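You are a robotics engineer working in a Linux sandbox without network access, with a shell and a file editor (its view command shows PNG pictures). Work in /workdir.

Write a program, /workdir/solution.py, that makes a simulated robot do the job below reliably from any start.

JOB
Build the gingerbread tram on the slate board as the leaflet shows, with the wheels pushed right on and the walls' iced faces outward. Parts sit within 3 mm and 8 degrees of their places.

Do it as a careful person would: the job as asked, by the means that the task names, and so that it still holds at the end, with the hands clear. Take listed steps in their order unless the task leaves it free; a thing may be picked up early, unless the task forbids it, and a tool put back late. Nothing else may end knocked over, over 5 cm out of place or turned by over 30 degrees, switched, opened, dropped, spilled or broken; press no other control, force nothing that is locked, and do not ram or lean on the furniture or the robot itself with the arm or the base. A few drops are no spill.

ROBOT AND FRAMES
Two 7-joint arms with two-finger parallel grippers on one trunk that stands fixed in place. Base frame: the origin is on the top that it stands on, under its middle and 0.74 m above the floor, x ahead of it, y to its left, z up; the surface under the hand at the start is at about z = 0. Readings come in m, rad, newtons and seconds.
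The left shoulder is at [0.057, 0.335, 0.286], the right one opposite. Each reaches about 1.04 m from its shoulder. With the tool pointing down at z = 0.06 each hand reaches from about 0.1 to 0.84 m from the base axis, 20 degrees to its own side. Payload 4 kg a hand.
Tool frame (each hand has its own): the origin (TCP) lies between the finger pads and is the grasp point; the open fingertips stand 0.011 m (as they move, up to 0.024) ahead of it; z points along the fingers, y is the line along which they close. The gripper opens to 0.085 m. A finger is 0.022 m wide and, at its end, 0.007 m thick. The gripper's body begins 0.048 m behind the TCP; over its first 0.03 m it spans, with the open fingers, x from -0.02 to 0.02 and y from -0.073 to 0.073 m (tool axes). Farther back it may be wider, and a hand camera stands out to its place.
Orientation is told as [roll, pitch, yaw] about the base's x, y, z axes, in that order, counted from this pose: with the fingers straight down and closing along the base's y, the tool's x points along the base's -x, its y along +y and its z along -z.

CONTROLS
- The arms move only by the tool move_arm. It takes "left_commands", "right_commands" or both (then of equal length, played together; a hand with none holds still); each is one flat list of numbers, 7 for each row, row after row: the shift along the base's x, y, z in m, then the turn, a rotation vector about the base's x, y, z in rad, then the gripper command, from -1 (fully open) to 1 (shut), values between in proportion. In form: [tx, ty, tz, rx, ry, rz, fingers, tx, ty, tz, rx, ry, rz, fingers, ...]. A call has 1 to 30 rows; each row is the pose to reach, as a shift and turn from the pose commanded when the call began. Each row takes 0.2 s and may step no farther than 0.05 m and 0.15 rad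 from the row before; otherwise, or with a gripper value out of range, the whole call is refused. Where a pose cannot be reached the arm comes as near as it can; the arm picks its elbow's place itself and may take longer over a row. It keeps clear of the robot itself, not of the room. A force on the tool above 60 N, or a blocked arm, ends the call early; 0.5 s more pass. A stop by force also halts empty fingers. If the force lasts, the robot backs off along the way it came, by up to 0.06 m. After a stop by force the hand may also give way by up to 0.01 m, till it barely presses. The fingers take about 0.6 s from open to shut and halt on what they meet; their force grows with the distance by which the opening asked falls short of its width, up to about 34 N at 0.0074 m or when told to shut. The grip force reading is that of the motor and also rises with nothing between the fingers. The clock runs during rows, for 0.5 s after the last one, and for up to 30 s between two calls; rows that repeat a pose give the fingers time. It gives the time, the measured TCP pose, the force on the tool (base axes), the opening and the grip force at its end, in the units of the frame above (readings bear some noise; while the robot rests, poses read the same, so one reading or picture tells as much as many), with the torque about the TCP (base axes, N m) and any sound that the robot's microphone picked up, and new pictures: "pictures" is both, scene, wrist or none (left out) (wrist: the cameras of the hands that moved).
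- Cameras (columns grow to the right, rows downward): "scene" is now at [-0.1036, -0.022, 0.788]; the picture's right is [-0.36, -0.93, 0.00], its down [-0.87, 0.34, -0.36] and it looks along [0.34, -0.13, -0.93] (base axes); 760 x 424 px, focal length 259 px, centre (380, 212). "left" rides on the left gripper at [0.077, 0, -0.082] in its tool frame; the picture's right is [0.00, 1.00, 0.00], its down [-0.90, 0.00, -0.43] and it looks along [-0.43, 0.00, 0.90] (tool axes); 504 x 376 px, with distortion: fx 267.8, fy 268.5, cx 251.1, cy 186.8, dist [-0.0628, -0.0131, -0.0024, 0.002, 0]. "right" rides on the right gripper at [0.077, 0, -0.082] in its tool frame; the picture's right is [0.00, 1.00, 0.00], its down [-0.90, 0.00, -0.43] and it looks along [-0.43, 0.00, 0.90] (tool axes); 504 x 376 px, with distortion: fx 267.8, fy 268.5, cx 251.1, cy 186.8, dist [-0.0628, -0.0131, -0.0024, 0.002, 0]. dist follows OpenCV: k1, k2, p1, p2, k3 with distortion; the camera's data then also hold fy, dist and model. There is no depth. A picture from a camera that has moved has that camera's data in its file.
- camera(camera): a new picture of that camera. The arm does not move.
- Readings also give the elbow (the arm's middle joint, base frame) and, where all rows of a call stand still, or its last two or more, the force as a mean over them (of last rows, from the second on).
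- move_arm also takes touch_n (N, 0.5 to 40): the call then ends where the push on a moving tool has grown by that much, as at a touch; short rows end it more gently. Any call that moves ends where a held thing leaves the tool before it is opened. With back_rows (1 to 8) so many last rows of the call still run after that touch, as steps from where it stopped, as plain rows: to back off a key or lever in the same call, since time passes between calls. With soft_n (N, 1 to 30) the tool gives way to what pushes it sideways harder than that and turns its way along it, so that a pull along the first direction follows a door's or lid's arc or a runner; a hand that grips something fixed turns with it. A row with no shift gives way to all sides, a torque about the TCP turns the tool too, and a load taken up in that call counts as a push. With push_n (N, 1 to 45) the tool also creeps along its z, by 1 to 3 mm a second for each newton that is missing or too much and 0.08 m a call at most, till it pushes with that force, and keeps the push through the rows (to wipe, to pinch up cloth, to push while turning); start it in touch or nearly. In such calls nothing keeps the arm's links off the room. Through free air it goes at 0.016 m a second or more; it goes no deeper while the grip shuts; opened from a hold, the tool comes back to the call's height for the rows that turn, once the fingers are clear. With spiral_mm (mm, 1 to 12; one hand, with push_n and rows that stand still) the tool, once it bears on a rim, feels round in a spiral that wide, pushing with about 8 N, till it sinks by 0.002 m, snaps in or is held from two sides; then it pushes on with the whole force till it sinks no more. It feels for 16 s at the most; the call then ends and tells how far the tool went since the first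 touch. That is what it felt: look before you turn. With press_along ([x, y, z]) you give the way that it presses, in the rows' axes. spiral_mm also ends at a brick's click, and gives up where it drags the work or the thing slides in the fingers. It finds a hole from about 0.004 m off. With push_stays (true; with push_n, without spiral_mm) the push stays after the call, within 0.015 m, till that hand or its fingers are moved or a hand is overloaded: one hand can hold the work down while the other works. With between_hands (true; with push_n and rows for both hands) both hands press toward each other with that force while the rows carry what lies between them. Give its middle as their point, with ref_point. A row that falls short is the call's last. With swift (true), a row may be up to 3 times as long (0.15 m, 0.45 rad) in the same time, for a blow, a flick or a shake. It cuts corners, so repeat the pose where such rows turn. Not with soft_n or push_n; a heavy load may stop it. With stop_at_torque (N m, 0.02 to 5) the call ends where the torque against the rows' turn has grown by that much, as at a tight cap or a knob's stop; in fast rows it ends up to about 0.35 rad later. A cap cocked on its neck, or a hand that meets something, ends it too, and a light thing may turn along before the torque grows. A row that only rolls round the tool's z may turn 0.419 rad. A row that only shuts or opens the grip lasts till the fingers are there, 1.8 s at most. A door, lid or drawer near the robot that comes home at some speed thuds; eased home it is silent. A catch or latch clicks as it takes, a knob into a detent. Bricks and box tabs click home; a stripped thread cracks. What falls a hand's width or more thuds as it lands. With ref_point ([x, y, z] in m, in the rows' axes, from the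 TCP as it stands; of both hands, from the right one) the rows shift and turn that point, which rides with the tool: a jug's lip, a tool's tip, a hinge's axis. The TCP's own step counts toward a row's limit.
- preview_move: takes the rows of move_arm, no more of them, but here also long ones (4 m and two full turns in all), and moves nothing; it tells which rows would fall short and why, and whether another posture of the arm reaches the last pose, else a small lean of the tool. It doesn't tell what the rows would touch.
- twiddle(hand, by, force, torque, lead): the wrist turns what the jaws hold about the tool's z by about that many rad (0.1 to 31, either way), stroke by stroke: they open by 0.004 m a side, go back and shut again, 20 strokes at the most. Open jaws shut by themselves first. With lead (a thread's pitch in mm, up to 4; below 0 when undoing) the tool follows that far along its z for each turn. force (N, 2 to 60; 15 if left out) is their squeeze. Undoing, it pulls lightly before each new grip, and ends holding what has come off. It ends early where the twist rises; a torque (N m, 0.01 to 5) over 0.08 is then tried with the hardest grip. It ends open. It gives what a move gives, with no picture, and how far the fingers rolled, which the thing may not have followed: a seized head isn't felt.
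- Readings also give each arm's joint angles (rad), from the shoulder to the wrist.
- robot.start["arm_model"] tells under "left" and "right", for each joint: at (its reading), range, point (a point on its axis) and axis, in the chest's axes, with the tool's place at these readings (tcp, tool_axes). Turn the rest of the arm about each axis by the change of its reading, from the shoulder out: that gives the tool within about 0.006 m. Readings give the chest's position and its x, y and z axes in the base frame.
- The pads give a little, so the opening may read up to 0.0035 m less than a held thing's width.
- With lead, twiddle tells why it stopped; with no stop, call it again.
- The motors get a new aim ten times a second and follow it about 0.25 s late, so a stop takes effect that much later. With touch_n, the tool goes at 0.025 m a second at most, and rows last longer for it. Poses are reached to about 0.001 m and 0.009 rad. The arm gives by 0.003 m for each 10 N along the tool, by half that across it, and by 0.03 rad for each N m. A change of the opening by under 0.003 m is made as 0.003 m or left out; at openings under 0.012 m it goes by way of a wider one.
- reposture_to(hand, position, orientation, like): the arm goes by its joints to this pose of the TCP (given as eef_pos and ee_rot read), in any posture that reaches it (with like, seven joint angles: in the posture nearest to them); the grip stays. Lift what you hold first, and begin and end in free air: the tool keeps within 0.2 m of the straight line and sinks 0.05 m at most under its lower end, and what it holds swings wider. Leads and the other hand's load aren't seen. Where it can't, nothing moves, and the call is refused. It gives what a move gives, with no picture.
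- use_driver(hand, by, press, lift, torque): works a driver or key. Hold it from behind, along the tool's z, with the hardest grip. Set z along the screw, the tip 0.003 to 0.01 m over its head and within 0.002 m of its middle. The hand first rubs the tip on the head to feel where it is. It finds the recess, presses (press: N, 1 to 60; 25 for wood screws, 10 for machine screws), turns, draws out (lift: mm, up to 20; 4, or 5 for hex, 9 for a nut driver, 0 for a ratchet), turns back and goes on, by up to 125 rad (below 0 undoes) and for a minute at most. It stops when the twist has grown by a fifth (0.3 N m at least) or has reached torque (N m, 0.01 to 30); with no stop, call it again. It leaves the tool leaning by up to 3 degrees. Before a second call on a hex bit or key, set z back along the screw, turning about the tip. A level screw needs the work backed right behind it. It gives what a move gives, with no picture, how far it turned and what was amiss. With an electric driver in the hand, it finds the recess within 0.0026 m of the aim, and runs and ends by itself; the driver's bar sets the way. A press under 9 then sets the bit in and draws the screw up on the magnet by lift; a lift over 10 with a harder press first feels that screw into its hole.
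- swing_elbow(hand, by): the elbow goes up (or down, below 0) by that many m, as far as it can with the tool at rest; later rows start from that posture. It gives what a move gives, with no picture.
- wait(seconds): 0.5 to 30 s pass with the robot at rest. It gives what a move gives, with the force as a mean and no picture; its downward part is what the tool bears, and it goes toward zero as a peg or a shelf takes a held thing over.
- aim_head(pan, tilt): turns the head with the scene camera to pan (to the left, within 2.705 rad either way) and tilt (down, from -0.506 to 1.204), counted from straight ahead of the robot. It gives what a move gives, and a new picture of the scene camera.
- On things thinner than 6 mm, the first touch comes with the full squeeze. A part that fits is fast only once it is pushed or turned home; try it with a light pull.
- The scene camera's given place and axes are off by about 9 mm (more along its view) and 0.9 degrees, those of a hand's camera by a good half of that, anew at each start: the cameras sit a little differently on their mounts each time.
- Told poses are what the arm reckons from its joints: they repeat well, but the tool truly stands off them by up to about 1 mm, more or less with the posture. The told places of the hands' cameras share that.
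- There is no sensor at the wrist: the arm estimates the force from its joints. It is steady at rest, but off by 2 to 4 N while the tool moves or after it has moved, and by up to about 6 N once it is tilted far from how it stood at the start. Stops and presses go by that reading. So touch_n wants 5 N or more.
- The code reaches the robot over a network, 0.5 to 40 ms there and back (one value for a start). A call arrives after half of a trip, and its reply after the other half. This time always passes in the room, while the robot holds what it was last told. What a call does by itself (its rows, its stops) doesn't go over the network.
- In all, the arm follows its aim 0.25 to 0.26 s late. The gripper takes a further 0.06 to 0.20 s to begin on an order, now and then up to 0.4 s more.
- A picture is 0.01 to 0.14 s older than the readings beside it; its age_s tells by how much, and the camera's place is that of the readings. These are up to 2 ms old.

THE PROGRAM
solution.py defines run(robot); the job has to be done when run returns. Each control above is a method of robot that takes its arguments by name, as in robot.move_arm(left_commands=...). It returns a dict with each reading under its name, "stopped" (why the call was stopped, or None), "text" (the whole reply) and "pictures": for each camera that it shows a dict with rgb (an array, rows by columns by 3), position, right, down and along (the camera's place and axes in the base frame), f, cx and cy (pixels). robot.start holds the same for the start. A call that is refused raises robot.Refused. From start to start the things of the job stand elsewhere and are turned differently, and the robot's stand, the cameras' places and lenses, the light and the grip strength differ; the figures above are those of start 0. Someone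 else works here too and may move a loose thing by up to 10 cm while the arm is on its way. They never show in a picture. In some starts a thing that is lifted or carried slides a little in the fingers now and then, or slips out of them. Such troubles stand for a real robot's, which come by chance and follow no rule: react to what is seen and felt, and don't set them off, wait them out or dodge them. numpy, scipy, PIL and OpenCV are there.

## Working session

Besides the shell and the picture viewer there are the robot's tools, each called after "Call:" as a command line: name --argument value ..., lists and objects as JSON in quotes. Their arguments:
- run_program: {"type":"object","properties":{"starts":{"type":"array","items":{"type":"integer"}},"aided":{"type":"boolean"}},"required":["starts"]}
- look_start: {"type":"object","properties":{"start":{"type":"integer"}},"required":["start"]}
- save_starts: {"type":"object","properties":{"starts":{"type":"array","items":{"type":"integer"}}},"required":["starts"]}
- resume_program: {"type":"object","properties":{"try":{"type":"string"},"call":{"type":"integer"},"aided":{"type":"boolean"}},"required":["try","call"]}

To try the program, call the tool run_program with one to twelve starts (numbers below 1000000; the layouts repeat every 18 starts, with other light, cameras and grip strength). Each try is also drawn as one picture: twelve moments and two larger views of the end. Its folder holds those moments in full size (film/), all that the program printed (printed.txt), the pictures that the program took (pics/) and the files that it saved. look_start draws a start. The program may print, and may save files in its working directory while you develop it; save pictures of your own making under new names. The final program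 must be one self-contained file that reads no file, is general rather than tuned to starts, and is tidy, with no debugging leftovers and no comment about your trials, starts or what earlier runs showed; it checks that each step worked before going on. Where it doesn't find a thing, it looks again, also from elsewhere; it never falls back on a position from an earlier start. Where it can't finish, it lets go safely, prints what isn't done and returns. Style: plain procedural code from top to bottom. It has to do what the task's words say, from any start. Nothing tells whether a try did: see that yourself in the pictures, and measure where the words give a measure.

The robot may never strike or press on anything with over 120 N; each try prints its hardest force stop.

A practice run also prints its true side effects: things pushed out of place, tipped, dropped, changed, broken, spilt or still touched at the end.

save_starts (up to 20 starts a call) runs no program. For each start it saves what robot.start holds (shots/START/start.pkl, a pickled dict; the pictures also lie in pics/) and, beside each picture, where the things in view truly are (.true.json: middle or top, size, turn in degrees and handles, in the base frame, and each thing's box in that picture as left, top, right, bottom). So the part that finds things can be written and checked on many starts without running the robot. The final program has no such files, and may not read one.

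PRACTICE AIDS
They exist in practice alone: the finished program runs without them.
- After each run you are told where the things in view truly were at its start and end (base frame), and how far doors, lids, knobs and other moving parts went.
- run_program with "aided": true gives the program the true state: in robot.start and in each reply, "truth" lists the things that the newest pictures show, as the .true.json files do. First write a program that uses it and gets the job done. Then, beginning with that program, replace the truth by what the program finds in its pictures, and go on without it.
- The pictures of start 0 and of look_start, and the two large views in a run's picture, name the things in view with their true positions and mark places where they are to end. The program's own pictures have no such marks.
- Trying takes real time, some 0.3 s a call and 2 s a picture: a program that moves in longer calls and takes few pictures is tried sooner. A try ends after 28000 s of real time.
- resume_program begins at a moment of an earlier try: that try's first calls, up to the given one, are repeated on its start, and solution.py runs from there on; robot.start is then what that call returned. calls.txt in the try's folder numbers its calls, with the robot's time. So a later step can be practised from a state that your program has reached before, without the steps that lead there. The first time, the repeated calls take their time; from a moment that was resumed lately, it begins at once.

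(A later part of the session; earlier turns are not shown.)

```bash
cd /workdir; ls; wc -l src/*.py dev/*.py; cat dev/build.sh
```

```text
__pycache__
dev
pics
runs
shots
solution.py
src
start0
tmp
  278 src/a_geom.py
   94 src/b_parts.py
  109 src/c_see.py
  149 src/d_move.py
  203 src/e_world.py
  312 src/f_build.py
   13 dev/aided_survey.py
   39 dev/base.py
    7 dev/crop.py
   92 dev/dims.py
   73 dev/dv.py
   12 dev/dv2.py
   39 dev/hooks.py
   16 dev/mont.py
   19 dev/off.py
   50 dev/parts_param.py
   25 dev/x1.py
 1530 total
#!/bin/bash
# dev/build.sh [extra files] : concatenates src + dev hooks into solution.py
cd /workdir; cat src/[a-z]_*.py dev/hooks.py "$@" > solution.py; python -m py_compile solution.py && wc -l solution.py
```

```bash
cd /workdir; cat src/a_geom.py src/b_parts.py
```

```text
import itertools

import cv2
import numpy as np
from scipy.optimize import least_squares
from scipy.spatial.transform import Rotation

MM = 0.001


# ---------------------------------------------------------------- frames

def frame(x=0.0, y=0.0, z=0.0, yaw=0.0, pitch=0.0, roll=0.0):
    pose = np.eye(4)
    pose[:3, :3] = Rotation.from_euler('xyz', [roll, pitch, yaw]).as_matrix()
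    pose[:3, 3] = x, y, z
    return pose


def nudge(six):
    """The frame of a shift (three numbers) and a rotation vector (three more)."""
    pose = np.eye(4)
    pose[:3, :3] = cv2.Rodrigues(np.array(six[3:], float))[0]
    pose[:3, 3] = six[:3]
    return pose


def as_six(pose):
    return np.r_[pose[:3, 3], Rotation.from_matrix(pose[:3, :3]).as_rotvec()]


def inv(pose):
    return np.linalg.inv(pose)


def place(pose, points):
    return np.asarray(points) @ pose[:3, :3].T + pose[:3, 3]


def yaw_of(pose):
    return np.arctan2(pose[1, 0], pose[0, 0])


def wrap(angle, period=2 * np.pi):
    return (angle + period / 2) % period - period / 2


def norm(vectors):
    return np.linalg.norm(vectors, axis=-1)


# ---------------------------------------------------------------- solid models

COLOURS = {
    'table': (180, 180, 180), 'ginger': (162, 97, 52), 'wood': (183, 145, 97), 'red': (185, 50, 45),
    'chocolate': (80, 52, 38), 'icing': (225, 223, 216), 'slate': (64, 66, 70), 'yellow': (235, 175, 48),
    'blue': (118, 138, 168), 'hollow': (60, 48, 40), 'finger': (60, 60, 60)}
PAINTS = list(COLOURS)
PALETTE = np.array(list(COLOURS.values()), float)
PLANE_AXES = {'x': [1, 2, 0], 'y': [0, 2, 1], 'z': [0, 1, 2]}


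def rectangle(length, width, u=0.0, v=0.0, radius=0.0):
    if not radius:
        return [(u + a * length / 2, v + b * width / 2) for a, b in ((1, 1), (-1, 1), (-1, -1), (1, -1))]
    return [(cu + radius * np.cos(t), cv + radius * np.sin(t))
            for k, (cu, cv) in enumerate(rectangle(length - 2 * radius, width - 2 * radius, u, v))
            for t in np.linspace(k, k + 1, 5) * np.pi / 2]


def circle(diameter, u=0.0, v=0.0):
    turns = np.arange(24) * np.pi / 12
    return np.c_[u + diameter / 2 * np.cos(turns), v + diameter / 2 * np.sin(turns)]


def mirrored(half):
    return list(half) + [(-u, v) for u, v in reversed(half)]


def prism(paint, outline, axis, low, high, blunt=0.0):
    """An outline (mm) in the plane of the two other axes, drawn out along one axis; blunt is the edges' radius."""
    start = np.array(outline, float) * MM
    if np.sum(start[:, 0] * np.roll(start[:, 1], -1) - start[:, 1] * np.roll(start[:, 0], -1)) < 0:
        start = start[::-1]
    side = np.roll(start, -1, 0) - start
    low, high = sorted((low * MM, high * MM))
    return {'paint': PAINTS.index(paint), 'axes': PLANE_AXES[axis], 'start': start, 'side': side, 'blunt': blunt * MM,
            'out': np.c_[side[:, 1], -side[:, 0]] / norm(side)[:, None],
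            'low': np.r_[start.min(0), low], 'high': np.r_[start.max(0), high]}


def model(*prisms, spacing=1.3 * MM):
    """A solid, with points along its edges: place, direction and the normals of the two faces that meet there."""
    edges, blunt = [], []
    for p in prisms:
        low, high = p['low'][2], p['high'][2]
        back = np.argsort(p['axes'])
        for k, (start, side, out) in enumerate(zip(p['start'], p['side'], p['out'])):
            lines = [([*start, low], [*side, 0], [0, 0, -1]), ([*start, high], [*side, 0], [0, 0, 1]),
                     ([*start, low], [0, 0, high - low], [*p['out'][k - 1], 0])]
            for begin, span, other in lines[:3 if high - low > 2 * MM else 2]:
                count = max(1, int(norm(span) / spacing))
                edges += [np.array([np.add(begin, np.multiply(span, (i + 0.5) / count)), span / norm(span),
                                    [*out, 0], other])[:, back] for i in range(count)]
                blunt += [p['blunt']] * count
    edges = np.array(edges)
    return {'prisms': prisms, 'edges': edges, 'blunt': np.array(blunt),
            'low': edges[:, 0].min(0), 'high': edges[:, 0].max(0)}


def seen_points(solid, chosen, eye):
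    """Where the chosen edge points appear to be from the eye, as the edges are rounded."""
    point, along, first, second = solid['edges'][chosen].transpose(1, 0, 2)
    rim = np.sum(first * (eye - point), 1) * np.sum(second * (eye - point), 1) < 0
    outward = np.where(rim[:, None], np.cross(along, eye - point), first + second)
    outward *= (np.sign(np.sum(outward * (first + second), 1)) / norm(outward))[:, None]
    corner = (first + second) / (1 + np.sum(first * second, 1, keepdims=True))
    return point + solid['blunt'][chosen, None] * (outward - corner)


def crosses_box(eye, rays, low, high):
    a, b = (low - eye) / rays, (high - eye) / rays
    return np.maximum(np.minimum(a, b).max(1), 0) <= np.maximum(a, b).min(1) + 1e-6


def hit_prism(p, eye, rays):
    """Depth and face normal where rays meet a prism, all in the prism's own axes."""
    depth, normal = np.full(len(rays), np.inf), np.zeros((len(rays), 3))
    front = np.sum((eye[:2] - p['start']) * p['out'], 1) > 0
    if front.any():
        start, side, out = p['start'][front], p['side'][front], p['out'][front]
        t = np.sum((start - eye[:2]) * out, 1) / np.minimum(rays[:, :2] @ out.T, -1e-9)
        along = (np.sum((eye[:2] - start) * side, 1) + t * (rays[:, :2] @ side.T)) / np.sum(side ** 2, 1)
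        height = eye[2] + t * rays[:, 2:]
        t[(along < 0) | (along > 1) | (height < p['low'][2]) | (height > p['high'][2])] = np.inf
        depth, normal[:, :2] = t.min(1), out[t.argmin(1)]
    cap = np.clip(eye[2], p['low'][2], p['high'][2])
    t = (cap - eye[2]) / rays[:, 2]
    u, v = (eye[k] + t[:, None] * rays[:, k:k + 1] - p['start'][:, k] for k in (0, 1))
    crossed = ((v < 0) != (v < p['side'][:, 1])) & ((v * p['side'][:, 0] > u * p['side'][:, 1]) == (p['side'][:, 1] > 0))
    inside = (crossed.sum(1) % 2 == 1) & (t > 0)
    depth[inside], normal[inside] = t[inside], (0, 0, np.sign(eye[2] - cap))
    return depth, normal


def cast(bodies, eye, rays):
    """Depth, paint and shade of what rays meet first among the bodies, each a (model, pose)."""
    depth, paint, shade = np.full(len(rays), np.inf), np.zeros(len(rays), int), np.ones(len(rays))
    for solid, pose in bodies:
        own_eye, own_rays = place(inv(pose), eye), rays @ pose[:3, :3] + 1e-12
        near = np.flatnonzero(crosses_box(own_eye, own_rays, solid['low'], solid['high']))
        for p in solid['prisms'] if len(near) else ():
            axes = p['axes']
            some = near[crosses_box(own_eye[axes], own_rays[near][:, axes], p['low'], p['high'])]
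            if len(some):
                t, normal = hit_prism(p, own_eye[axes], own_rays[some][:, axes])
                first = t < depth[some]
                some = some[first]
                depth[some], paint[some] = t[first], p['paint']
                shade[some] = 0.65 + 0.35 * (normal[first] @ pose[2, axes]).clip(0, 1)
    return depth, paint, shade


# ---------------------------------------------------------------- pictures

def project(view, points, camera=None):
    local = place(inv(view['camera'] if camera is None else camera), points)
    x, y = (local[..., k] / np.maximum(local[..., 2], 0.005) for k in (0, 1))
    k1, k2, p1, p2 = view['dist'][:4]
    r2 = np.minimum(x * x + y * y, 2.0)
    radial = 1 + k1 * r2 + k2 * r2 * r2
    x, y = x * radial + 2 * p1 * x * y + p2 * (r2 + 2 * x * x), y * radial + p1 * (r2 + 2 * y * y) + 2 * p2 * x * y
    lens = view['lens']
    return np.stack([x * lens[0, 0] + lens[0, 2], y * lens[1, 1] + lens[1, 2]], -1)


def rays_through(view, pixels):
    flat = cv2.undistortPoints(np.array(pixels, float).reshape(-1, 1, 2), view['lens'], view['dist'])[:, 0]
    return np.c_[flat, np.ones(len(flat))] @ view['camera'][:3, :3].T


def within(view, pixels, margin=0):
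    rows, columns = view['rgb'].shape[:2]
    return np.all((pixels >= margin) & (pixels <= (columns - 1 - margin, rows - 1 - margin)), -1)


def sample(image, pixels):
    pixels = pixels.astype(np.float32)
    return cv2.remap(image, pixels[..., 0], pixels[..., 1], cv2.INTER_CUBIC, borderMode=cv2.BORDER_REPLICATE)


def tones(rgb):
    """Brightness and two hue figures, scaled so that one is a usual stray within a paint."""
    r, g, b = np.moveaxis(np.log(np.maximum(rgb, 0) + 14), -1, 0)
    return np.stack([(r + g + b) / 3 / 0.45, (r - g) / 0.13, (g - b) / 0.2], -1)


def white_balanced(rgb):
    """The picture scaled so that the bright, nearly grey table top has its nominal colour."""
    rgb = rgb.astype(np.float32)
    some = rgb[::4, ::4].reshape(-1, 3) + 1
    grey = some[(some.max(1) < 1.45 * some.min(1)) & (some[:, 1] < 1.07 * some[:, 0])]
    grey = grey[grey.sum(1) >= 0.6 * np.percentile(grey.sum(1), 95)] if len(grey) else some
    unclipped = grey[grey.max(1) < 250]
    hue = np.median((unclipped / unclipped.mean(1, keepdims=True)) if len(unclipped) else np.ones((1, 3)), 0)
    return (rgb * PALETTE[0] / (hue * np.median(grey))).astype(np.float32)


def match_edges(view, solid, pose, others, reach):
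    """Finds the solid's visible edges in the picture, within reach (px) of where the pose puts them."""
    eye = view['camera'][:3, 3]
    edges = solid['edges']
    sight = place(inv(pose), eye) - edges[:, 0]
    facing = np.einsum('nkj,nj->nk', edges[:, 2:], sight) > 0
    rim = facing[:, 0] != facing[:, 1]
    crease = facing.all(1) & (np.abs((edges[:, 2] - edges[:, 3]) @ pose[2, :3]) > 0.7)
    points = place(pose, edges[:, 0])
    pixels = project(view, points)
    step = project(view, points + MM * edges[:, 1] @ pose[:3, :3].T) - pixels
    density = np.minimum(norm(step) * 1.3 / 2.5, 1) * (rim | crease) * within(view, pixels, 4)
    keep = np.flatnonzero(np.diff(np.floor(np.cumsum(np.r_[0, density]))) > 0)
    found = {'chosen': keep[:0], 'points': np.zeros((0, 3)), 'normal': np.zeros((0, 2)), 'offset': np.zeros(0),
             'weight': np.zeros(0), 'expected': 0}
    if not len(keep):
        return found
    points, pixels = points[keep], pixels[keep]
    normal = step[keep, ::-1] * (1, -1) / norm(step[keep])[:, None]
    beside = [rays_through(view, pixels + k * normal) for k in (-2.4, -0.6, 0.6, 2.4)]
    depth, paint, shade = (a.reshape(5, -1) for a in cast([(solid, pose), *others], eye, np.vstack([points - eye, *beside])))
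    colour = PALETTE[paint] * shade[..., None]
    usable = (((1 - depth[0]) * norm(points - eye) < 0.6 * MM) & (paint[1:] < PAINTS.index('finger')).all(0)
              & (paint[1] == paint[2]) & (paint[3] == paint[4]) & (norm(colour[3] - colour[2]) > 35)
              & (crease[keep] | (paint[2] != paint[3])))
    if not usable.any():
        return found
    same_paint = (paint[2] == paint[3])[usable]
    keep, normal, before, after = keep[usable], normal[usable], colour[2, usable], colour[3, usable]
    points = seen_points(solid, keep, place(inv(pose), eye))
    pixels = project(view, place(pose, points))

    shifts = np.arange(-reach - 2.5, reach + 2.6, 0.5)
    line = pixels[:, None] + shifts[:, None] * normal[:, None]
    profile = sum(sample(view['rgb'], line + k * normal[:, None, ::-1] * (1, -1)) for k in (-1, 0, 1)) / 3
    change = (profile[:, 3:-1] - profile[:, 1:-3] + profile[:, 4:] - profile[:, :-4]) / 3
    slope = np.einsum('nsc,nc->ns', change, (after - before) / norm(after - before)[:, None])
    seen = tones(profile)
    unlike = [np.sum((seen[:, part] - tones(side)[:, None]) ** 2, -1)
              for part, side in ((slice(1, -9), before), (slice(9, -1), after))]
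    middle, left, right = slope[:, 3:-3], slope[:, 2:-4], slope[:, 4:-2]
    peak = (middle >= left) & (middle > right) & (middle > 4)
    score = peak * np.sqrt(np.abs(middle)) * np.exp(-0.5 * (shifts[5:-5] / (reach + 1)) ** 2)
    likeness = 1 / (1 + unlike[0] / 5) / (1 + unlike[1] / 5)
    best = np.arange(len(score)), (score * likeness).argmax(1)
    good = peak[best] & (likeness[best] > 0.06)
    exact = shifts[5:-5][best[1]] + 0.25 * (left - right)[best] / np.minimum((left + right - 2 * middle)[best], -1e-6)
    weight = np.minimum(middle[best] / 18, 1) * np.minimum(likeness[best] / 0.25, 1) * np.where(same_paint, 0.5, 1)
    return {'chosen': keep[good], 'points': points[good], 'normal': normal[good], 'weight': weight[good],
            'offset': (np.sum(pixels * normal, 1) + exact)[good], 'expected': len(keep)}


def misfit(view, found, pose, camera=None):
    """How far (px) the pose puts each matched edge point off its edge in the picture."""
    return np.sum(project(view, place(pose, found['points']), camera) * found['normal'], 1) - found['offset']


def solve(errors, weight, start, spread, tolerance):
    """Robust least squares on errors(x) in px, with x drawn toward zero by its spread. Gives x and its covariance."""
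    x = start.copy()
    for _ in range(2):
        now = errors(x)
        slopes = np.array([(errors(x + 1e-6 * e) - now) / 1e-6 for e in np.eye(len(x))]).T * spread
        step = np.zeros(len(x))
        for k in range(8):
            trust = (weight / 0.6 / (1 + ((now + slopes @ step) / (tolerance * (1 + 2 * 0.6 ** k))) ** 2)) ** 2
            normal = slopes.T @ (slopes * trust[:, None]) + np.eye(len(x))
            step = -np.linalg.solve(normal, slopes.T @ (trust * now) + x / spread)
        x = x + step * spread
    return x, np.linalg.inv(normal) * np.outer(spread, spread)


# ---------------------------------------------------------------- the kit (mm)

def band(width, low, high, u=0.0):
    return rectangle(width, high - low, u, (low + high) / 2)


def at(x=0.0, y=0.0, z=0.0, yaw=0.0, pitch=0.0, roll=0.0):
    """A frame given in mm and degrees."""
    return frame(x * MM, y * MM, z * MM, *np.radians([yaw, pitch, roll]))


BOTH = (1, -1)
BOARD = model(
    prism('slate', rectangle(230, 130), 'z', 0, 14, 1),
    prism('ginger', rectangle(110, 28), 'z', 14, 46),
    *[prism('icing', rectangle(217, 3, 0, s * 20), 'z', 14, 14.9) for s in BOTH],
    *[prism('icing', circle(6, s * 32, 31.3), 'y', -28.7, 28.7, 0.6) for s in BOTH],
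    *[prism('icing', circle(6, s * 32), 'z', 46, 58.5, 0.6) for s in BOTH])
WHEEL = model(
    prism('chocolate', circle(28), 'y', -5.3, 5.3, 1),
    *[prism('icing', circle(21), 'y', s * 5.3, s * 5.6) for s in BOTH],
    *[prism('chocolate', circle(16.3), 'y', s * 5.3, s * 5.62) for s in BOTH])
FLOOR = model(
    prism('ginger', rectangle(176, 54, radius=8), 'z', 0, 10),
    prism('red', rectangle(40, 24, radius=3), 'z', 10, 24, 3),
    *[prism('hollow', circle(6.5, s * 32), 'z', 10, 10.02) for s in BOTH],
    *[prism('hollow', rectangle(6.4, 24.5, s * 70), 'z', 10, 10.02) for s in BOTH])
END_WALL = model(
    prism('ginger', mirrored([(12, -14), (12, 0), (37, 0), (37, 60), (26.5, 60), (26.5, 29.5), (19.5, 29.5),
                              (19.5, 60), (12, 60), (12, 76)]), 'y', -3, 3, 0.3),
    prism('icing', band(35.3, 29.6, 57.3), 'y', 3, 3.05),
    prism('blue', band(28.2, 33.2, 53.6), 'y', 3, 3.07),
    prism('yellow', band(35.3, 2.5, 29.6), 'y', 3, 3.05))
SIDE_WALL = model(
    prism('ginger', mirrored([(66.5, 0), (66.5, 30.5), (73.5, 30.5), (73.5, 0), (84, 0), (84, 60)]), 'y', -3, 3, 0.3),
    prism('icing', band(129, 29.5, 57.3), 'y', 3, 3.05),
    *[prism('blue', band(16, 33.4, 53.4, k * 20.65), 'y', 3, 3.07) for k in np.arange(6) - 2.5],
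    prism('yellow', band(129, 2.5, 29.5), 'y', 3, 3.05))
ROOF = model(
    prism('ginger', rectangle(176, 56, radius=8), 'z', 0, 6),
    prism('icing', rectangle(96.3, 30.3, radius=8), 'z', 6, 20),
    prism('hollow', rectangle(16.5, 6.5), 'z', 20, 20.02),
    *[prism('icing', rectangle(116, 7, 0, s * 21.5), 'z', 6, 6.3) for s in BOTH],
    *[prism('hollow', rectangle(7.2, 25, s * 70), 'z', 6, 6.02) for s in BOTH])
SIGN = model(prism('red', rectangle(34, 15), 'z', 0, 18, 0.5))
PANTOGRAPH = model(
    prism('chocolate', mirrored([(8, -13), (8, 0), (10.5, 0), (25, 19), (9, 38)]), 'y', -2.9, 2.9),
    *[prism('icing', [(14.8, 19), (0, 31.4), (-14.8, 19), (0, 6.6)], 'y', s * 2.9, s * 3.1) for s in BOTH])
LEAFLET = model(prism('table', [(0, 0), (153, 265), (193, 0)], 'y', -210, 210), spacing=0.05)
LEAFLET_PRINT = model(
    prism('slate', band(121, 11, 79, -101), 'x', -0.2, 0),
    prism('ginger', band(90, 30, 61, -101), 'x', -0.3, 0),
    prism('icing', band(50, 37, 54, -101), 'x', -0.4, 0),
    prism('slate', [(147, 39), (81, 13), (55, 36), (120, 62)], 'x', -0.2, 0),
    prism('slate', [(195, 221), (132, 194), (106, 216), (169, 241)], 'x', -0.2, 0))


def holder(length, width, height):
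    return model(prism('wood', rectangle(length, width), 'z', 0, height))


# Things that stand on the table, each with the parts that it holds at first.
STANDING = {
    'board': (BOARD, {}), 'leaflet': (LEAFLET, {'print': (LEAFLET_PRINT, at(pitch=30))}),
    'floor': (FLOOR, {}), 'roof': (ROOF, {}),
    'side wall holder': (holder(190, 84, 20), {'side wall 1': (SIDE_WALL, at(0, 26, 6)),
                                               'side wall 2': (SIDE_WALL, at(0, -26, 6))}),
    'end wall holder': (holder(200, 44, 22), {'end wall 1': (END_WALL, at(60, 0, 22)),
                                              'end wall 2': (END_WALL, at(-60, 0, 22))}),
    'wheel holder': (holder(130, 84, 12), {f'wheel {k + 1}': (WHEEL, at(x, y, 19.5))
                                           for k, (x, y) in enumerate(rectangle(70, 50))}),
    'pantograph holder': (holder(56, 44, 20), {'pantograph': (PANTOGRAPH, at(0, 0, 20))}),
    'sign 1': (SIGN, {}), 'sign 2': (SIGN, {})}

# The head's post and the two arms' feet, with the room that the robot leaves around them.
ROBOT_POSTS = model(prism('finger', circle(90), 'z', 0, 700),
                    *[prism('finger', circle(140, 60, s * 330), 'z', 0, 700) for s in BOTH], spacing=1)
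DOWN = np.diag([-1.0, 1.0, -1.0, 1.0])


def fingertip_lead(width):
    """How far the fingertips stand ahead of the TCP at this opening."""
    return 0.024 - 0.013 * (min(max(width, 0), 0.085) / 0.085) ** 2.3


def gripper(width):
    """The fingers and their links in the tool frame, for what they hide from the hand's camera."""
    gap, tip = width / 2 / MM, fingertip_lead(width) / MM
    pad = [(gap - 0.6, tip + 0.8), (gap + 7.2, tip + 0.8), (gap + 14.5, tip - 8), (gap + 15, tip - 39), (gap - 0.6, tip - 39)]
    links = [(gap - 0.6, tip - 36), (gap + 18, tip - 30), (gap + 36, tip - 37), (78, -70), (0, -70), (0, -50)]
    return model(*[prism('finger', [(s * y, z) for y, z in outline], 'x', -half, half)
                   for s in BOTH for outline, half in ((pad, 11.8), (links, 16))], spacing=1)
```

```bash
cd /workdir; cat src/c_see.py src/d_move.py
```

```text
# ---------------------------------------------------------------- finding things in a picture

INDEPENDENT_POINTS = 100


def make_view(picture, mount):
    u, _, v = np.linalg.svd(np.c_[picture['right'], picture['down'], picture['along']])
    told = np.eye(4)
    told[:3, :3], told[:3, 3] = u @ v, picture['position']
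    lens = np.array([[picture['f'], 0, picture['cx']], [0, picture.get('fy', picture['f']), picture['cy']], [0, 0, 1]])
    return {'rgb': white_balanced(picture['rgb']), 'told': told, 'camera': told @ mount, 'lens': lens,
            'dist': np.array(picture.get('dist', np.zeros(5)), float), 'hidden': []}


def paint_shares(view):
    """For each pixel, how likely it shows each paint."""
    if 'shares' not in view:
        seen = tones(view['rgb'])
        odds = np.stack([np.exp(-0.35 * np.sum((seen - tone) ** 2, -1)) + 1e-9
                         for tone in tones(PALETTE[:PAINTS.index('hollow')] * 0.85).astype(np.float32)], -1)
        odds[..., 0] += odds[..., PAINTS.index('icing')]
        odds[..., PAINTS.index('icing')] = 0
        view['shares'] = odds / (odds.sum(-1, keepdims=True) + 0.003)
    return view['shares']


def level_grid(centre, half, step):
    ticks = np.arange(-half, half + 1) * step
    return np.stack([*np.meshgrid(centre[0] + ticks, centre[1] + ticks), np.full((len(ticks),) * 2, centre[2])], -1)


def moved(bodies, pose):
    return [(solid, pose @ own) for solid, own in bodies]


def corners(bodies):
    return np.vstack([place(pose, np.stack(np.meshgrid(*zip(solid['low'], solid['high'])), -1).reshape(-1, 3))
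                      for solid, pose in bodies])


def search(view, bodies, centre, radius, yaws):
    """Slides and turns a coloured drawing of the bodies over the table around centre. Gives (score, pose) by rank."""
    eye, box = view['camera'][:3, 3], corners(bodies)
    height = np.ptp(box[:, 2])
    middle = np.array([centre[0], centre[1], box[:, 2].max() - height / 2])
    size = norm(box[:, :2]).max() + height / 2 * min(norm(middle[:2] - eye[:2]) / (eye[2] - middle[2]), 2)
    step = max(size / 26, 1.5 * MM)
    half, slack = int(size / step) + 4, int(radius / step) + 1
    window = level_grid(middle, half + slack, step)
    pixels = project(view, window)
    blind = ~within(view, pixels) | np.isfinite(cast(view['hidden'], eye, window.reshape(-1, 3) - eye)[0]).reshape(window.shape[:2])
    shares = paint_shares(view)[tuple(np.where(blind[..., None], 0, pixels + 0.5).astype(int).T[::-1])].transpose(1, 0, 2)
    shares[blind] = 0.35
    rays = level_grid(middle, half, step).reshape(-1, 3) - eye
    results = []
    for yaw in yaws:
        depth, paint, _ = (a.reshape(2 * half + 1, -1) for a in cast(moved(bodies, frame(*middle[:2], 0, yaw)), eye, rays))
        inside = np.isfinite(depth)
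        paint[paint == PAINTS.index('icing')] = 0
        masks = {k: (inside & (paint == k)).astype(np.float32) for k in set(paint[inside]) if k < PAINTS.index('hollow')}
        main = max(masks, key=lambda k: masks[k].sum() * (k > 0))
        if shares[..., main][~blind].sum() < 0.15 * masks[main].sum():
            return []
        around = cv2.dilate(inside.astype(np.float32), np.ones((7, 7))) - inside
        terms = [(shares[..., k], mask) for k, mask in masks.items()]
        terms.append((np.where(blind, 0.35, 0.5 + 0.5 * shares[..., 0] - 0.5 * shares[..., main]), around))
        score = np.exp(sum(np.log(0.05 + cv2.matchTemplate(np.ascontiguousarray(share, np.float32), mask / mask.sum(), cv2.TM_CCORR))
                           * mask.sum() ** 0.3 for share, mask in terms) / sum(mask.sum() ** 0.3 for _, mask in terms))
        peaks = np.argwhere(score == cv2.dilate(score, np.ones((9, 9))))
        for row, column in sorted(peaks, key=lambda p: -score[tuple(p)])[:3]:
            results.append((score[row, column], frame(*window[row + half, column + half, :2], 0, yaw)))
    return sorted(results, key=lambda result: -result[0])


def search_table(view, bodies, yaws):
    """The same over the whole table; one result for each spot."""
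    results = [result for x in np.arange(0.08, 0.6, 0.16) for y in np.arange(-0.48, 0.5, 0.16)
               for result in search(view, bodies, (x, y), 0.085, yaws)]
    spots = []
    for score, pose in sorted(results, key=lambda result: -result[0]):
        if len(spots) < 3 and all(norm(pose[:2, 3] - other[:2, 3]) > 0.04 for _, other in spots):
            spots.append((score, pose))
    return spots


def refine(views, bodies, guess, spread, others=(), reaches=(6, 3, 2)):
    """Fits the pose of a rigid group of bodies to the edges in the views.

    spread says how far the pose may be from the guess: three shifts and three turns, in its own axes.
    Gives the pose, the share of the expected edge points that agree with it, and their number."""
    x, spread = np.zeros(6), np.array(spread, float)
    for reach in reaches:
        group = moved(bodies, guess @ nudge(x))
        matches = [(view, own, match_edges(view, *group[k], [*group[:k], *group[k + 1:], *others, *view['hidden']], reach))
                   for view in views for k, (_, own) in enumerate(bodies)]

        def errors(six):
            pose = guess @ nudge(six)
            return np.concatenate([misfit(view, found, pose @ own) for view, own, found in matches])

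        weight = np.concatenate([found['weight'] for _, _, found in matches])
        weight = weight / max(len(weight) / INDEPENDENT_POINTS, 1) ** 0.5
        x, covariance = solve(errors, weight, x, spread, max(reach / 3, 0.6))
    agreeing = int(np.sum(np.abs(errors(x)) < 1.0))
    expected = sum(found['expected'] for _, _, found in matches)
    return {'pose': guess @ nudge(x), 'share': agreeing / max(expected, 1), 'count': agreeing,
            'doubt': np.sqrt(np.diag(covariance))}


# ---------------------------------------------------------------- the arms

HANDS = ('left', 'right')
SIDE = {'left': 1, 'right': -1}
UP = np.array([0.0, 0.0, 1.0])
TRAVEL_HEIGHT = 0.27
FULLY_OPEN = 0.085
NOW = {}
AIM = {}
OPENING = {hand: FULLY_OPEN for hand in HANDS}
MOUNT = {camera: np.eye(4) for camera in (*HANDS, 'scene')}


class Trouble(Exception):
    """A step has not worked."""


def call(control, **arguments):
    try:
        NOW.update(getattr(NOW['robot'], control)(**arguments))
    except NOW['robot'].Refused as refusal:
        raise Trouble(str(refusal))
    return NOW.get('stopped')


def tool(hand):
    roll, pitch, yaw = NOW[hand + '_ee_rot']
    return frame(*NOW[hand + '_eef_pos'], yaw, pitch, roll) @ DOWN


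def shifted(pose, shift):
    return frame(*shift) @ pose


def way_between(start, goal):
    """Shift and rotation vector from one pose to another, in the base's axes."""
    return np.r_[goal[:3, 3] - start[:3, 3], Rotation.from_matrix(goal[:3, :3] @ start[:3, :3].T).as_rotvec()]


def arm_at(hand, joints):
    """The places of the joints and the pose of the tool at these joint angles."""
    arm = NOW['arm_model'][hand]
    pose, points = frame(*NOW['chest position']), []
    for angle, rest, point, axis in zip(joints, arm['at'], arm['point'], arm['axis']):
        turn = nudge([0, 0, 0, *np.multiply(axis, angle - rest)])
        turn[:3, 3] = point - turn[:3, :3] @ point
        points.append(place(pose, point))
        pose = pose @ turn
    end = frame(*arm['tcp'])
    end[:3, :3] = np.transpose(arm['tool_axes'])
    return np.array(points), pose @ end


def posture(hand, goal):
    """Joint angles for a tool pose, elbow up and away from the joints' ends, and how awkward they are (over 1: no use)."""
    arm = NOW['arm_model'][hand]
    limits = np.transpose(arm['range']) + np.outer(BOTH, [0.2, 0.1, 0.2, 0.07, 0.2, 0.1, 0.25])
    x, y = goal[:2, 3] - 0.3 * goal[:2, 2] - arm['point'][0][:2]
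    bearing = SIDE[hand] * np.arctan2(y, x)
    seed = [-bearing, 0.6, 0, 1.6, 0, 0.9, wrap(np.pi + bearing - SIDE[hand] * yaw_of(goal @ DOWN))]

    def faults(joints):
        return np.r_[way_between(arm_at(hand, joints)[1], goal) * ([400] * 3 + [150] * 3), 0.4 * joints[[2, 4]]]

    best = least_squares(faults, np.clip(seed, limits[0] + 0.01, limits[1] - 0.01), bounds=limits, max_nfev=25, ftol=1e-3)
    points = arm_at(hand, best.x)[0]
    links = np.vstack([np.linspace(points[3], points[5], 12), np.linspace(points[5], goal[:3, 3] - 0.08 * goal[:3, 2], 8)])
    return best.x, norm(best.fun) + max(0, 0.13 - norm(links[:, :2] + np.outer(links[:, 2], [0.08, 0])).min()) * 40


def rows_through(hand, goals, step):
    """Rows from the commanded pose straight through the goals, with one more to come to rest."""
    ways = [np.zeros(6)]
    for goal in goals:
        way = way_between(AIM[hand], goal)
        count = max(norm((way - ways[-1])[:3]) / step, norm((way - ways[-1])[3:]) / 0.13)
        ways += list(np.linspace(ways[-1], way, int(min(count, 28 // len(goals) - 1)) + 2)[1:])
    fingers = 1 - 2 * OPENING[hand] / FULLY_OPEN
    return {hand + '_commands': [float(value) for way in ways[1:] + ways[-1:] for value in (*way, fingers)]}


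def move(hand, *goals, step=0.04, **options):
    """Moves the tool and keeps track of the commanded pose. Gives the reason for a stop, if any."""
    start, line = AIM[hand], (goals[-1] - AIM[hand])[:3, 3]
    stopped = call('move_arm', **rows_through(hand, goals, step), **options)
    AIM[hand] = goals[-1]
    if stopped and 'touch_n' in options:
        AIM[hand] = shifted(goals[-1], line * ((tool(hand) - start)[:3, 3] @ line / (line @ line) - 1))
    if 'push_n' in options or norm((tool(hand) - AIM[hand])[:3, 3]) > (3 * MM if stopped else 15 * MM):
        AIM[hand] = tool(hand)
    return stopped


def go(hand, *goals, **options):
    """A move through free air that has to arrive."""
    stopped = move(hand, *goals, **options)
    left = way_between(tool(hand), goals[-1])
    if stopped or norm(left[:3]) > 3 * MM or norm(left[3:]) > 0.04:
        raise Trouble(stopped or 'a pose was not reached')


def set_fingers(hand, opening):
    OPENING[hand] = np.clip(opening, 0, FULLY_OPEN)
    move(hand, AIM[hand])
    return NOW[hand + '_grip_width']


def holding(hand):
    """Whether something keeps the fingers wider than they were asked to be."""
    return NOW[hand + '_grip_width'] > OPENING[hand] + 1 * MM


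def raised(pose, height):
    return shifted(pose, UP * max(height - pose[2, 3], 0))


def above(pose, height, aside=0.0):
    return shifted(pose @ frame(y=aside), UP * height)


def swing(hand, goal):
    """Goes up, and by the joints over to above the goal."""
    if tool(hand)[2, 3] < TRAVEL_HEIGHT - 0.02:
        move(hand, raised(AIM[hand], TRAVEL_HEIGHT))
    high = raised(goal, TRAVEL_HEIGHT)
    stopped = call('reposture_to', hand=hand, position=high[:3, 3].tolist(), like=posture(hand, goal)[0].tolist(),
                   orientation=Rotation.from_matrix((high @ DOWN)[:3, :3]).as_euler('xyz').tolist())
    AIM[hand] = tool(hand) if stopped else high
    if stopped:
        raise Trouble(stopped)


def park(hand):
    spot = frame(0.25, SIDE[hand] * 0.6, 0.36, -SIDE[hand] * 1.2) @ DOWN
    if norm(tool(hand)[:3, 3] - spot[:3, 3]) > 0.03:
        swing(hand, spot)


def travel(hand, goal, *later):
    """Takes the hand to the goal, in a posture from which it can go on to the later poses."""
    park(HANDS[hand == 'left'])
    swing(hand, goal)
    call('preview_move', **rows_through(hand, (goal, *later), 0.1))
    if 'fall short' in NOW['text']:
        raise Trouble(NOW['text'])
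    if goal[2, 3] < TRAVEL_HEIGHT:
        go(hand, goal)
```

```bash
cd /workdir; cat src/e_world.py; cat dev/hooks.py
```

```text
# ---------------------------------------------------------------- where things are

NOWHERE = frame(9.0)
HALF_TURN = at(yaw=180)
SOLID, POSE, CARRIER = {}, {}, {}
for stand, (stand_solid, contents) in STANDING.items():
    SOLID.update({stand: stand_solid, **{name: solid for name, (solid, _) in contents.items()}})
    POSE.update({stand: NOWHERE, **{name: NOWHERE @ own for name, (_, own) in contents.items()}})
    CARRIER.update({name: stand for name in contents})

# How far a fit may stray from its guess: three shifts, then three turns.
ROUGHLY = [15 * MM, 15 * MM, 3 * MM, 0.008, 0.008, 0.15]
ON_TABLE = [3 * MM, 3 * MM, 1.5 * MM, 0.004, 0.004, 0.03]
SEATED = [1 * MM, 1 * MM, 0.5 * MM, 0.02, 0.02, 0.02]


def load_of(carrier):
    return [name for name in CARRIER if CARRIER[name] == carrier]


def group(name):
    """The thing that stands on the table with this one in it, followed by all that it carries."""
    root = CARRIER.get(name, name)
    return [root] + load_of(root)


def as_rigid(names):
    return [(SOLID[name], inv(POSE[names[0]]) @ POSE[name]) for name in names]


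def all_but(names):
    return [(SOLID[name], POSE[name]) for name in POSE if name not in names and CARRIER.get(name) not in HANDS]


def put(names, pose):
    """Notes that the first of these things is at this pose, and the others with it."""
    change = pose @ inv(POSE[names[0]])
    POSE.update({name: change @ POSE[name] for name in names})


def clearance(pose, opening, bodies, load=()):
    """The least gap between the hand and its load, taken as a heap of balls, and the bodies, the robot or the table."""
    gap, tip = opening / 2 / MM, fingertip_lead(opening) / MM
    balls = [(x, s * (gap + r), tip - back, r) for s in BOTH for back, r in ((4, 4), (12, 6), (22, 7), (32, 7))
             for x in (r - 11, 0, 11 - r)]
    balls += [(0, s * y, z, r) for s in BOTH for y, z, r in ((gap + 16, tip - 48, 16), (52, -66, 22), (18, -68, 20))]
    balls += [(0, 0, -115, 48), (0, 0, -175, 48), (80, 0, -88, 25), (55, 0, -100, 22)]
    balls = np.array(balls + [(*corner / MM, 5) for name in load for corner in corners([(SOLID[name], POSE[name])])]) * MM
    centres = place(pose, balls[:, :3])
    gaps = list(centres[:, 2] - balls[:, 3])
    for solid, body_pose in [*bodies, (ROBOT_POSTS, np.eye(4))]:
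        own = place(inv(body_pose), centres)
        near = norm(own - own.clip(solid['low'], solid['high'])) < balls[:, 3] + 0.01
        for p, (centre, radius) in itertools.product(solid['prisms'], zip(own[near], balls[near, 3])):
            u, v, w = centre[p['axes']]
            beside = min(cv2.pointPolygonTest(p['start'].astype(np.float32), (u, v), True), 0)
            gaps.append(np.hypot(beside, w - np.clip(w, p['low'][2], p['high'][2])) - radius)
    return min(gaps)


def look(hand):
    """A picture from the hand's camera, in which the fingers and what they hold are known to be in the way."""
    call('camera', camera=hand)
    view = make_view(NOW['pictures'][hand], MOUNT[hand])
    view['tool'] = tool(hand)
    view['fingers'] = gripper(NOW[hand + '_grip_width']), view['tool']
    view['hidden'] = [view['fingers']] + [(SOLID[name], view['tool'] @ POSE[name]) for name in load_of(hand)]
    return view


def looking_at(point, yaw, height, lean):
    """The upright tool pose whose camera is at this height and sees the point at this angle from straight down."""
    return frame(*point[:2], 0, yaw) @ frame(0.077 - height * np.tan(lean), 0, height - 0.082) @ DOWN


def look_down_at(point):
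    """A picture of a point on the table from high above, with the hand that gets there most easily."""
    options = []
    for hand, yaw in itertools.product(HANDS, np.radians(np.arange(-135, 181, 45))):
        goal = looking_at(point, yaw, 0.38, 0.3)
        cost = posture(hand, goal)[1] + 0.1 * abs(yaw) - SIDE[hand] * point[1] + len(load_of(hand))
        options.append((cost + 9 * (clearance(goal, FULLY_OPEN, all_but([]), load_of(hand)) < 0.01), hand, goal))
    _, hand, goal = min(options, key=lambda option: option[0])
    travel(hand, goal)
    return look(hand)


def look_from_head():
    for hand in HANDS:
        park(hand)
    call('aim_head', pan=0.0, tilt=1.2)
    return make_view(NOW['pictures']['scene'], np.eye(4))


def fit(views, names, spread, reaches=(4, 2, 2), guess=None):
    """Fits the pose of these things as one. The spread counts along level axes."""
    guess = POSE[names[0]] if guess is None else guess
    level = frame(*guess[:3, 3], yaw_of(guess))
    found = refine(views, moved(as_rigid(names), inv(level) @ guess), level, spread, all_but(names), reaches)
    return dict(found, pose=found['pose'] @ inv(level) @ guess)


def merit(found):
    return found['count'] * found['share']


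def spot(view, names, last, radius):
    """Finds things that were at the last pose, and may have been shifted and turned since. Gives their fit, or None."""
    best = fit([view], names, ROUGHLY, (8, 4, 2, 2), last)
    if best['share'] < 0.7 or best['count'] < 15:
        attitude = frame(*-last[:2, 3]) @ last
        for _, pose in search(view, moved(as_rigid(names), attitude), last[:2, 3], radius, np.radians(range(-90, 90, 10)))[:4]:
            best = max(best, fit([view], names, ROUGHLY, (10, 6, 3, 2), pose @ attitude), key=merit)
    NOTE('  spot', names[0], as_six(inv(last) @ best['pose']) / MM, best['share'], best['count'])
    return best if best['share'] > 0.55 and best['count'] >= 15 else None


def close_views(points, seen):
    """The two nearest pictures by the hands that show these points; then a new one."""
    clear = [view for view in seen if 'tool' in view and within(view, project(view, points)).all()
             and np.isinf(cast(view['hidden'], view['camera'][:3, 3], points - view['camera'][:3, 3])[0]).all()]
    yield from sorted(clear, key=lambda view: norm(view['camera'][:3, 3] - points.mean(0)))[:2]
    seen.append(look_down_at(points.mean(0)))
    yield seen[-1]


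def overviews(seen):
    """Pictures of the table to search in: the head's, then the hands'. The head's is kept first among the seen ones."""
    if not seen:
        seen.append(look_from_head())
    yield seen[0]
    for point in ((0.4, 0.2), (0.4, -0.2), (0.15, 0.15), (0.15, -0.15)):
        seen.append(look_down_at(point))
        yield seen[-1]


def find(name, seen):
    """Searches the whole table for a thing that stands on it, and makes sure of it with a hand's camera."""
    names = group(name)
    put(names, NOWHERE)
    two_faced = len(names) > 1
    yaws = np.radians(range(-48, 49, 12) if name == 'leaflet' else range(0, 360 if two_faced else 180, 12))
    for overview in overviews(seen):
        for score, guess in search_table(dict(overview, hidden=overview['hidden'] + all_but(names)), as_rigid(names), yaws):
            NOTE('guess', name, float(score), guess[:2, 3] / MM)
            for view in close_views(corners(moved(as_rigid(names)[-1:], guess)), seen):
                fits = [spot(view, names, guess @ turn, 0.05) for turn in (np.eye(4), HALF_TURN)[:1 + two_faced]]
                best = max(filter(None, fits), key=merit, default=None)
                if best and best['share'] > 0.65:
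                    put(names, best['pose'])
                    return
    raise Trouble(f'the {name} is nowhere to be seen')


def calibrate(hand):
    """Learns how the hand's camera sits on its mount from pictures of the board, taken from several sides."""
    views, edges = [], []
    for turn, height, lean in ((0, 0.36, 0.25), (1.4, 0.26, 0.4), (2.8, 0.26, 0.25), (-1.4, 0.26, 0.4)):
        travel(hand, looking_at(POSE['board'][:3, 3], -SIDE[hand] * (1.5 - turn), height, lean))
        view = look(hand)
        found = spot(view, ['board'], POSE['board'], 0.12)
        if found is None:
            raise Trouble('the board is not where it was seen')
        found = fit([view], ['board'], [5 * MM] * 3 + [0.03] * 3, guess=found['pose'])
        views.append(view)
        edges.append(match_edges(view, BOARD, found['pose'], view['hidden'], 2))
        POSE['board'] = frame(*found['pose'][:2, 3], 0, yaw_of(found['pose']))

    def errors(x):
        return np.concatenate([misfit(view, found, POSE['board'] @ nudge(x[6:]), view['told'] @ nudge(x[:6]))
                               for view, found in zip(views, edges)])

    x, spread = np.zeros(12), np.array([6 * MM] * 3 + [0.012] * 3 + [20 * MM, 20 * MM, 0.02 * MM, 0.001, 0.001, 0.1])
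    for tolerance in (20, 1.5):
        x, _ = solve(errors, np.concatenate([found['weight'] for found in edges]), x, spread, tolerance)
    NOTE('calibrate', hand, x / MM, np.median(np.abs(errors(x))), len(errors(x)))
    if np.mean(np.abs(errors(x)) < 1.5) < 0.85:
        raise Trouble('the pictures of the board disagree')
    MOUNT[hand] = nudge(x[:6])
    POSE['board'] = POSE['board'] @ nudge(x[6:])
    return [dict(view, camera=view['told'] @ MOUNT[hand]) for view in views]


def survey():
    """Sets both hands' cameras right and finds every thing on the table."""
    seen, waiting = [], list(HANDS)
    for _ in range(4):
        try:
            find('board', seen)
            del seen[1:]
            while waiting:
                seen += calibrate(waiting[0])
                waiting.pop(0)
            for name in list(STANDING)[1:]:
                find(name, seen)
            SHOW('survey', seen)
            return
        except Trouble as trouble:
            print(f'Looking again: {trouble}')
            seen = []
    raise Trouble('not everything was found')


# ---- dev hooks
import time, pickle
np.set_printoptions(precision=2, suppress=True, linewidth=200)
_T0 = time.time(); _N = [0]
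def NOTE(*a):
    print('[%d %.0f/%.0f]' % (_N[0], NOW.get('clock', 0), time.time() - _T0), *[('%.3f' % x if isinstance(x, float) else x) for x in a], flush=True)
_call = call
def call(control, **k):
    _N[0] += 1
    return _call(control, **k)
_mv = make_view
def make_view(picture, mount):
    v = _mv(picture, mount); v['raw'] = picture['rgb']; v['n'] = _N[0]
    h = min(HANDS, key=lambda h: norm(tool(h)[:3, 3] - v['told'][:3, 3])); v['hand'] = h; v['width'] = NOW[h + '_grip_width']
    return v
def overlay(v, bodies, sc=2):
    im = cv2.resize(v['raw'][:, :, ::-1].copy(), None, fx=sc, fy=sc, interpolation=cv2.INTER_CUBIC)
    eye = v['camera'][:3, 3]
    for solid, pose in bodies:
        pts = place(pose, solid['edges'][::2, 0]); px = project(v, pts); ok = within(v, px)
        if not ok.any(): continue
        pts, px = pts[ok], px[ok]
        d = cast([*bodies, *v['hidden'][:1]], eye, pts - eye)[0]
        for x, y in ((px + 0.5) * sc - 0.5)[(1 - d) * norm(pts - eye) < 0.0006]: im[int(round(y)):int(round(y)) + 1 + (sc > 3), int(round(x)):int(round(x)) + 1 + (sc > 3)] = (255, 255, 0)
    return im[::-1, ::-1]
def SHOW(label, views):
    ims = [cv2.resize(overlay(v, all_but([]) + [(SOLID[n], v['tool'] @ POSE[n]) for n in POSE if CARRIER.get(n) in HANDS and 'tool' in v]), (1008, 752)) for v in views]
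    cv2.imwrite('s%03d_%s.jpg' % (_N[0], label.replace(' ', '_')), np.hstack(ims), [cv2.IMWRITE_JPEG_QUALITY, 92])
    names = {id(s): n for n, s in SOLID.items()}
    pickle.dump({'views': [{k: x for k, x in v.items() if k not in ('rgb', 'shares', 'hidden', 'fingers')} for v in views], 'POSE': dict(POSE), 'CARRIER': dict(CARRIER), 'MOUNT': dict(MOUNT), 'OPENING': dict(OPENING),
                 'NOW': {k: x for k, x in NOW.items() if k not in ('robot', 'pictures')}}, open('s%03d_%s.pkl' % (_N[0], label.replace(' ', '_')), 'wb'))
def restore(robot, f):
    d = pickle.load(open('/workdir/runs/' + f, 'rb'))
    NOW.update(d['NOW']); NOW.update(robot.start, robot=robot); POSE.update(d['POSE']); CARRIER.update(d['CARRIER']); MOUNT.update(d['MOUNT'])
    for h in HANDS: OPENING[h] = 0 if load_of(h) else NOW[h + '_grip_width']
    OPENING.update(d.get('OPENING', {})); AIM.update({h: tool(h) for h in HANDS})
    return d
```

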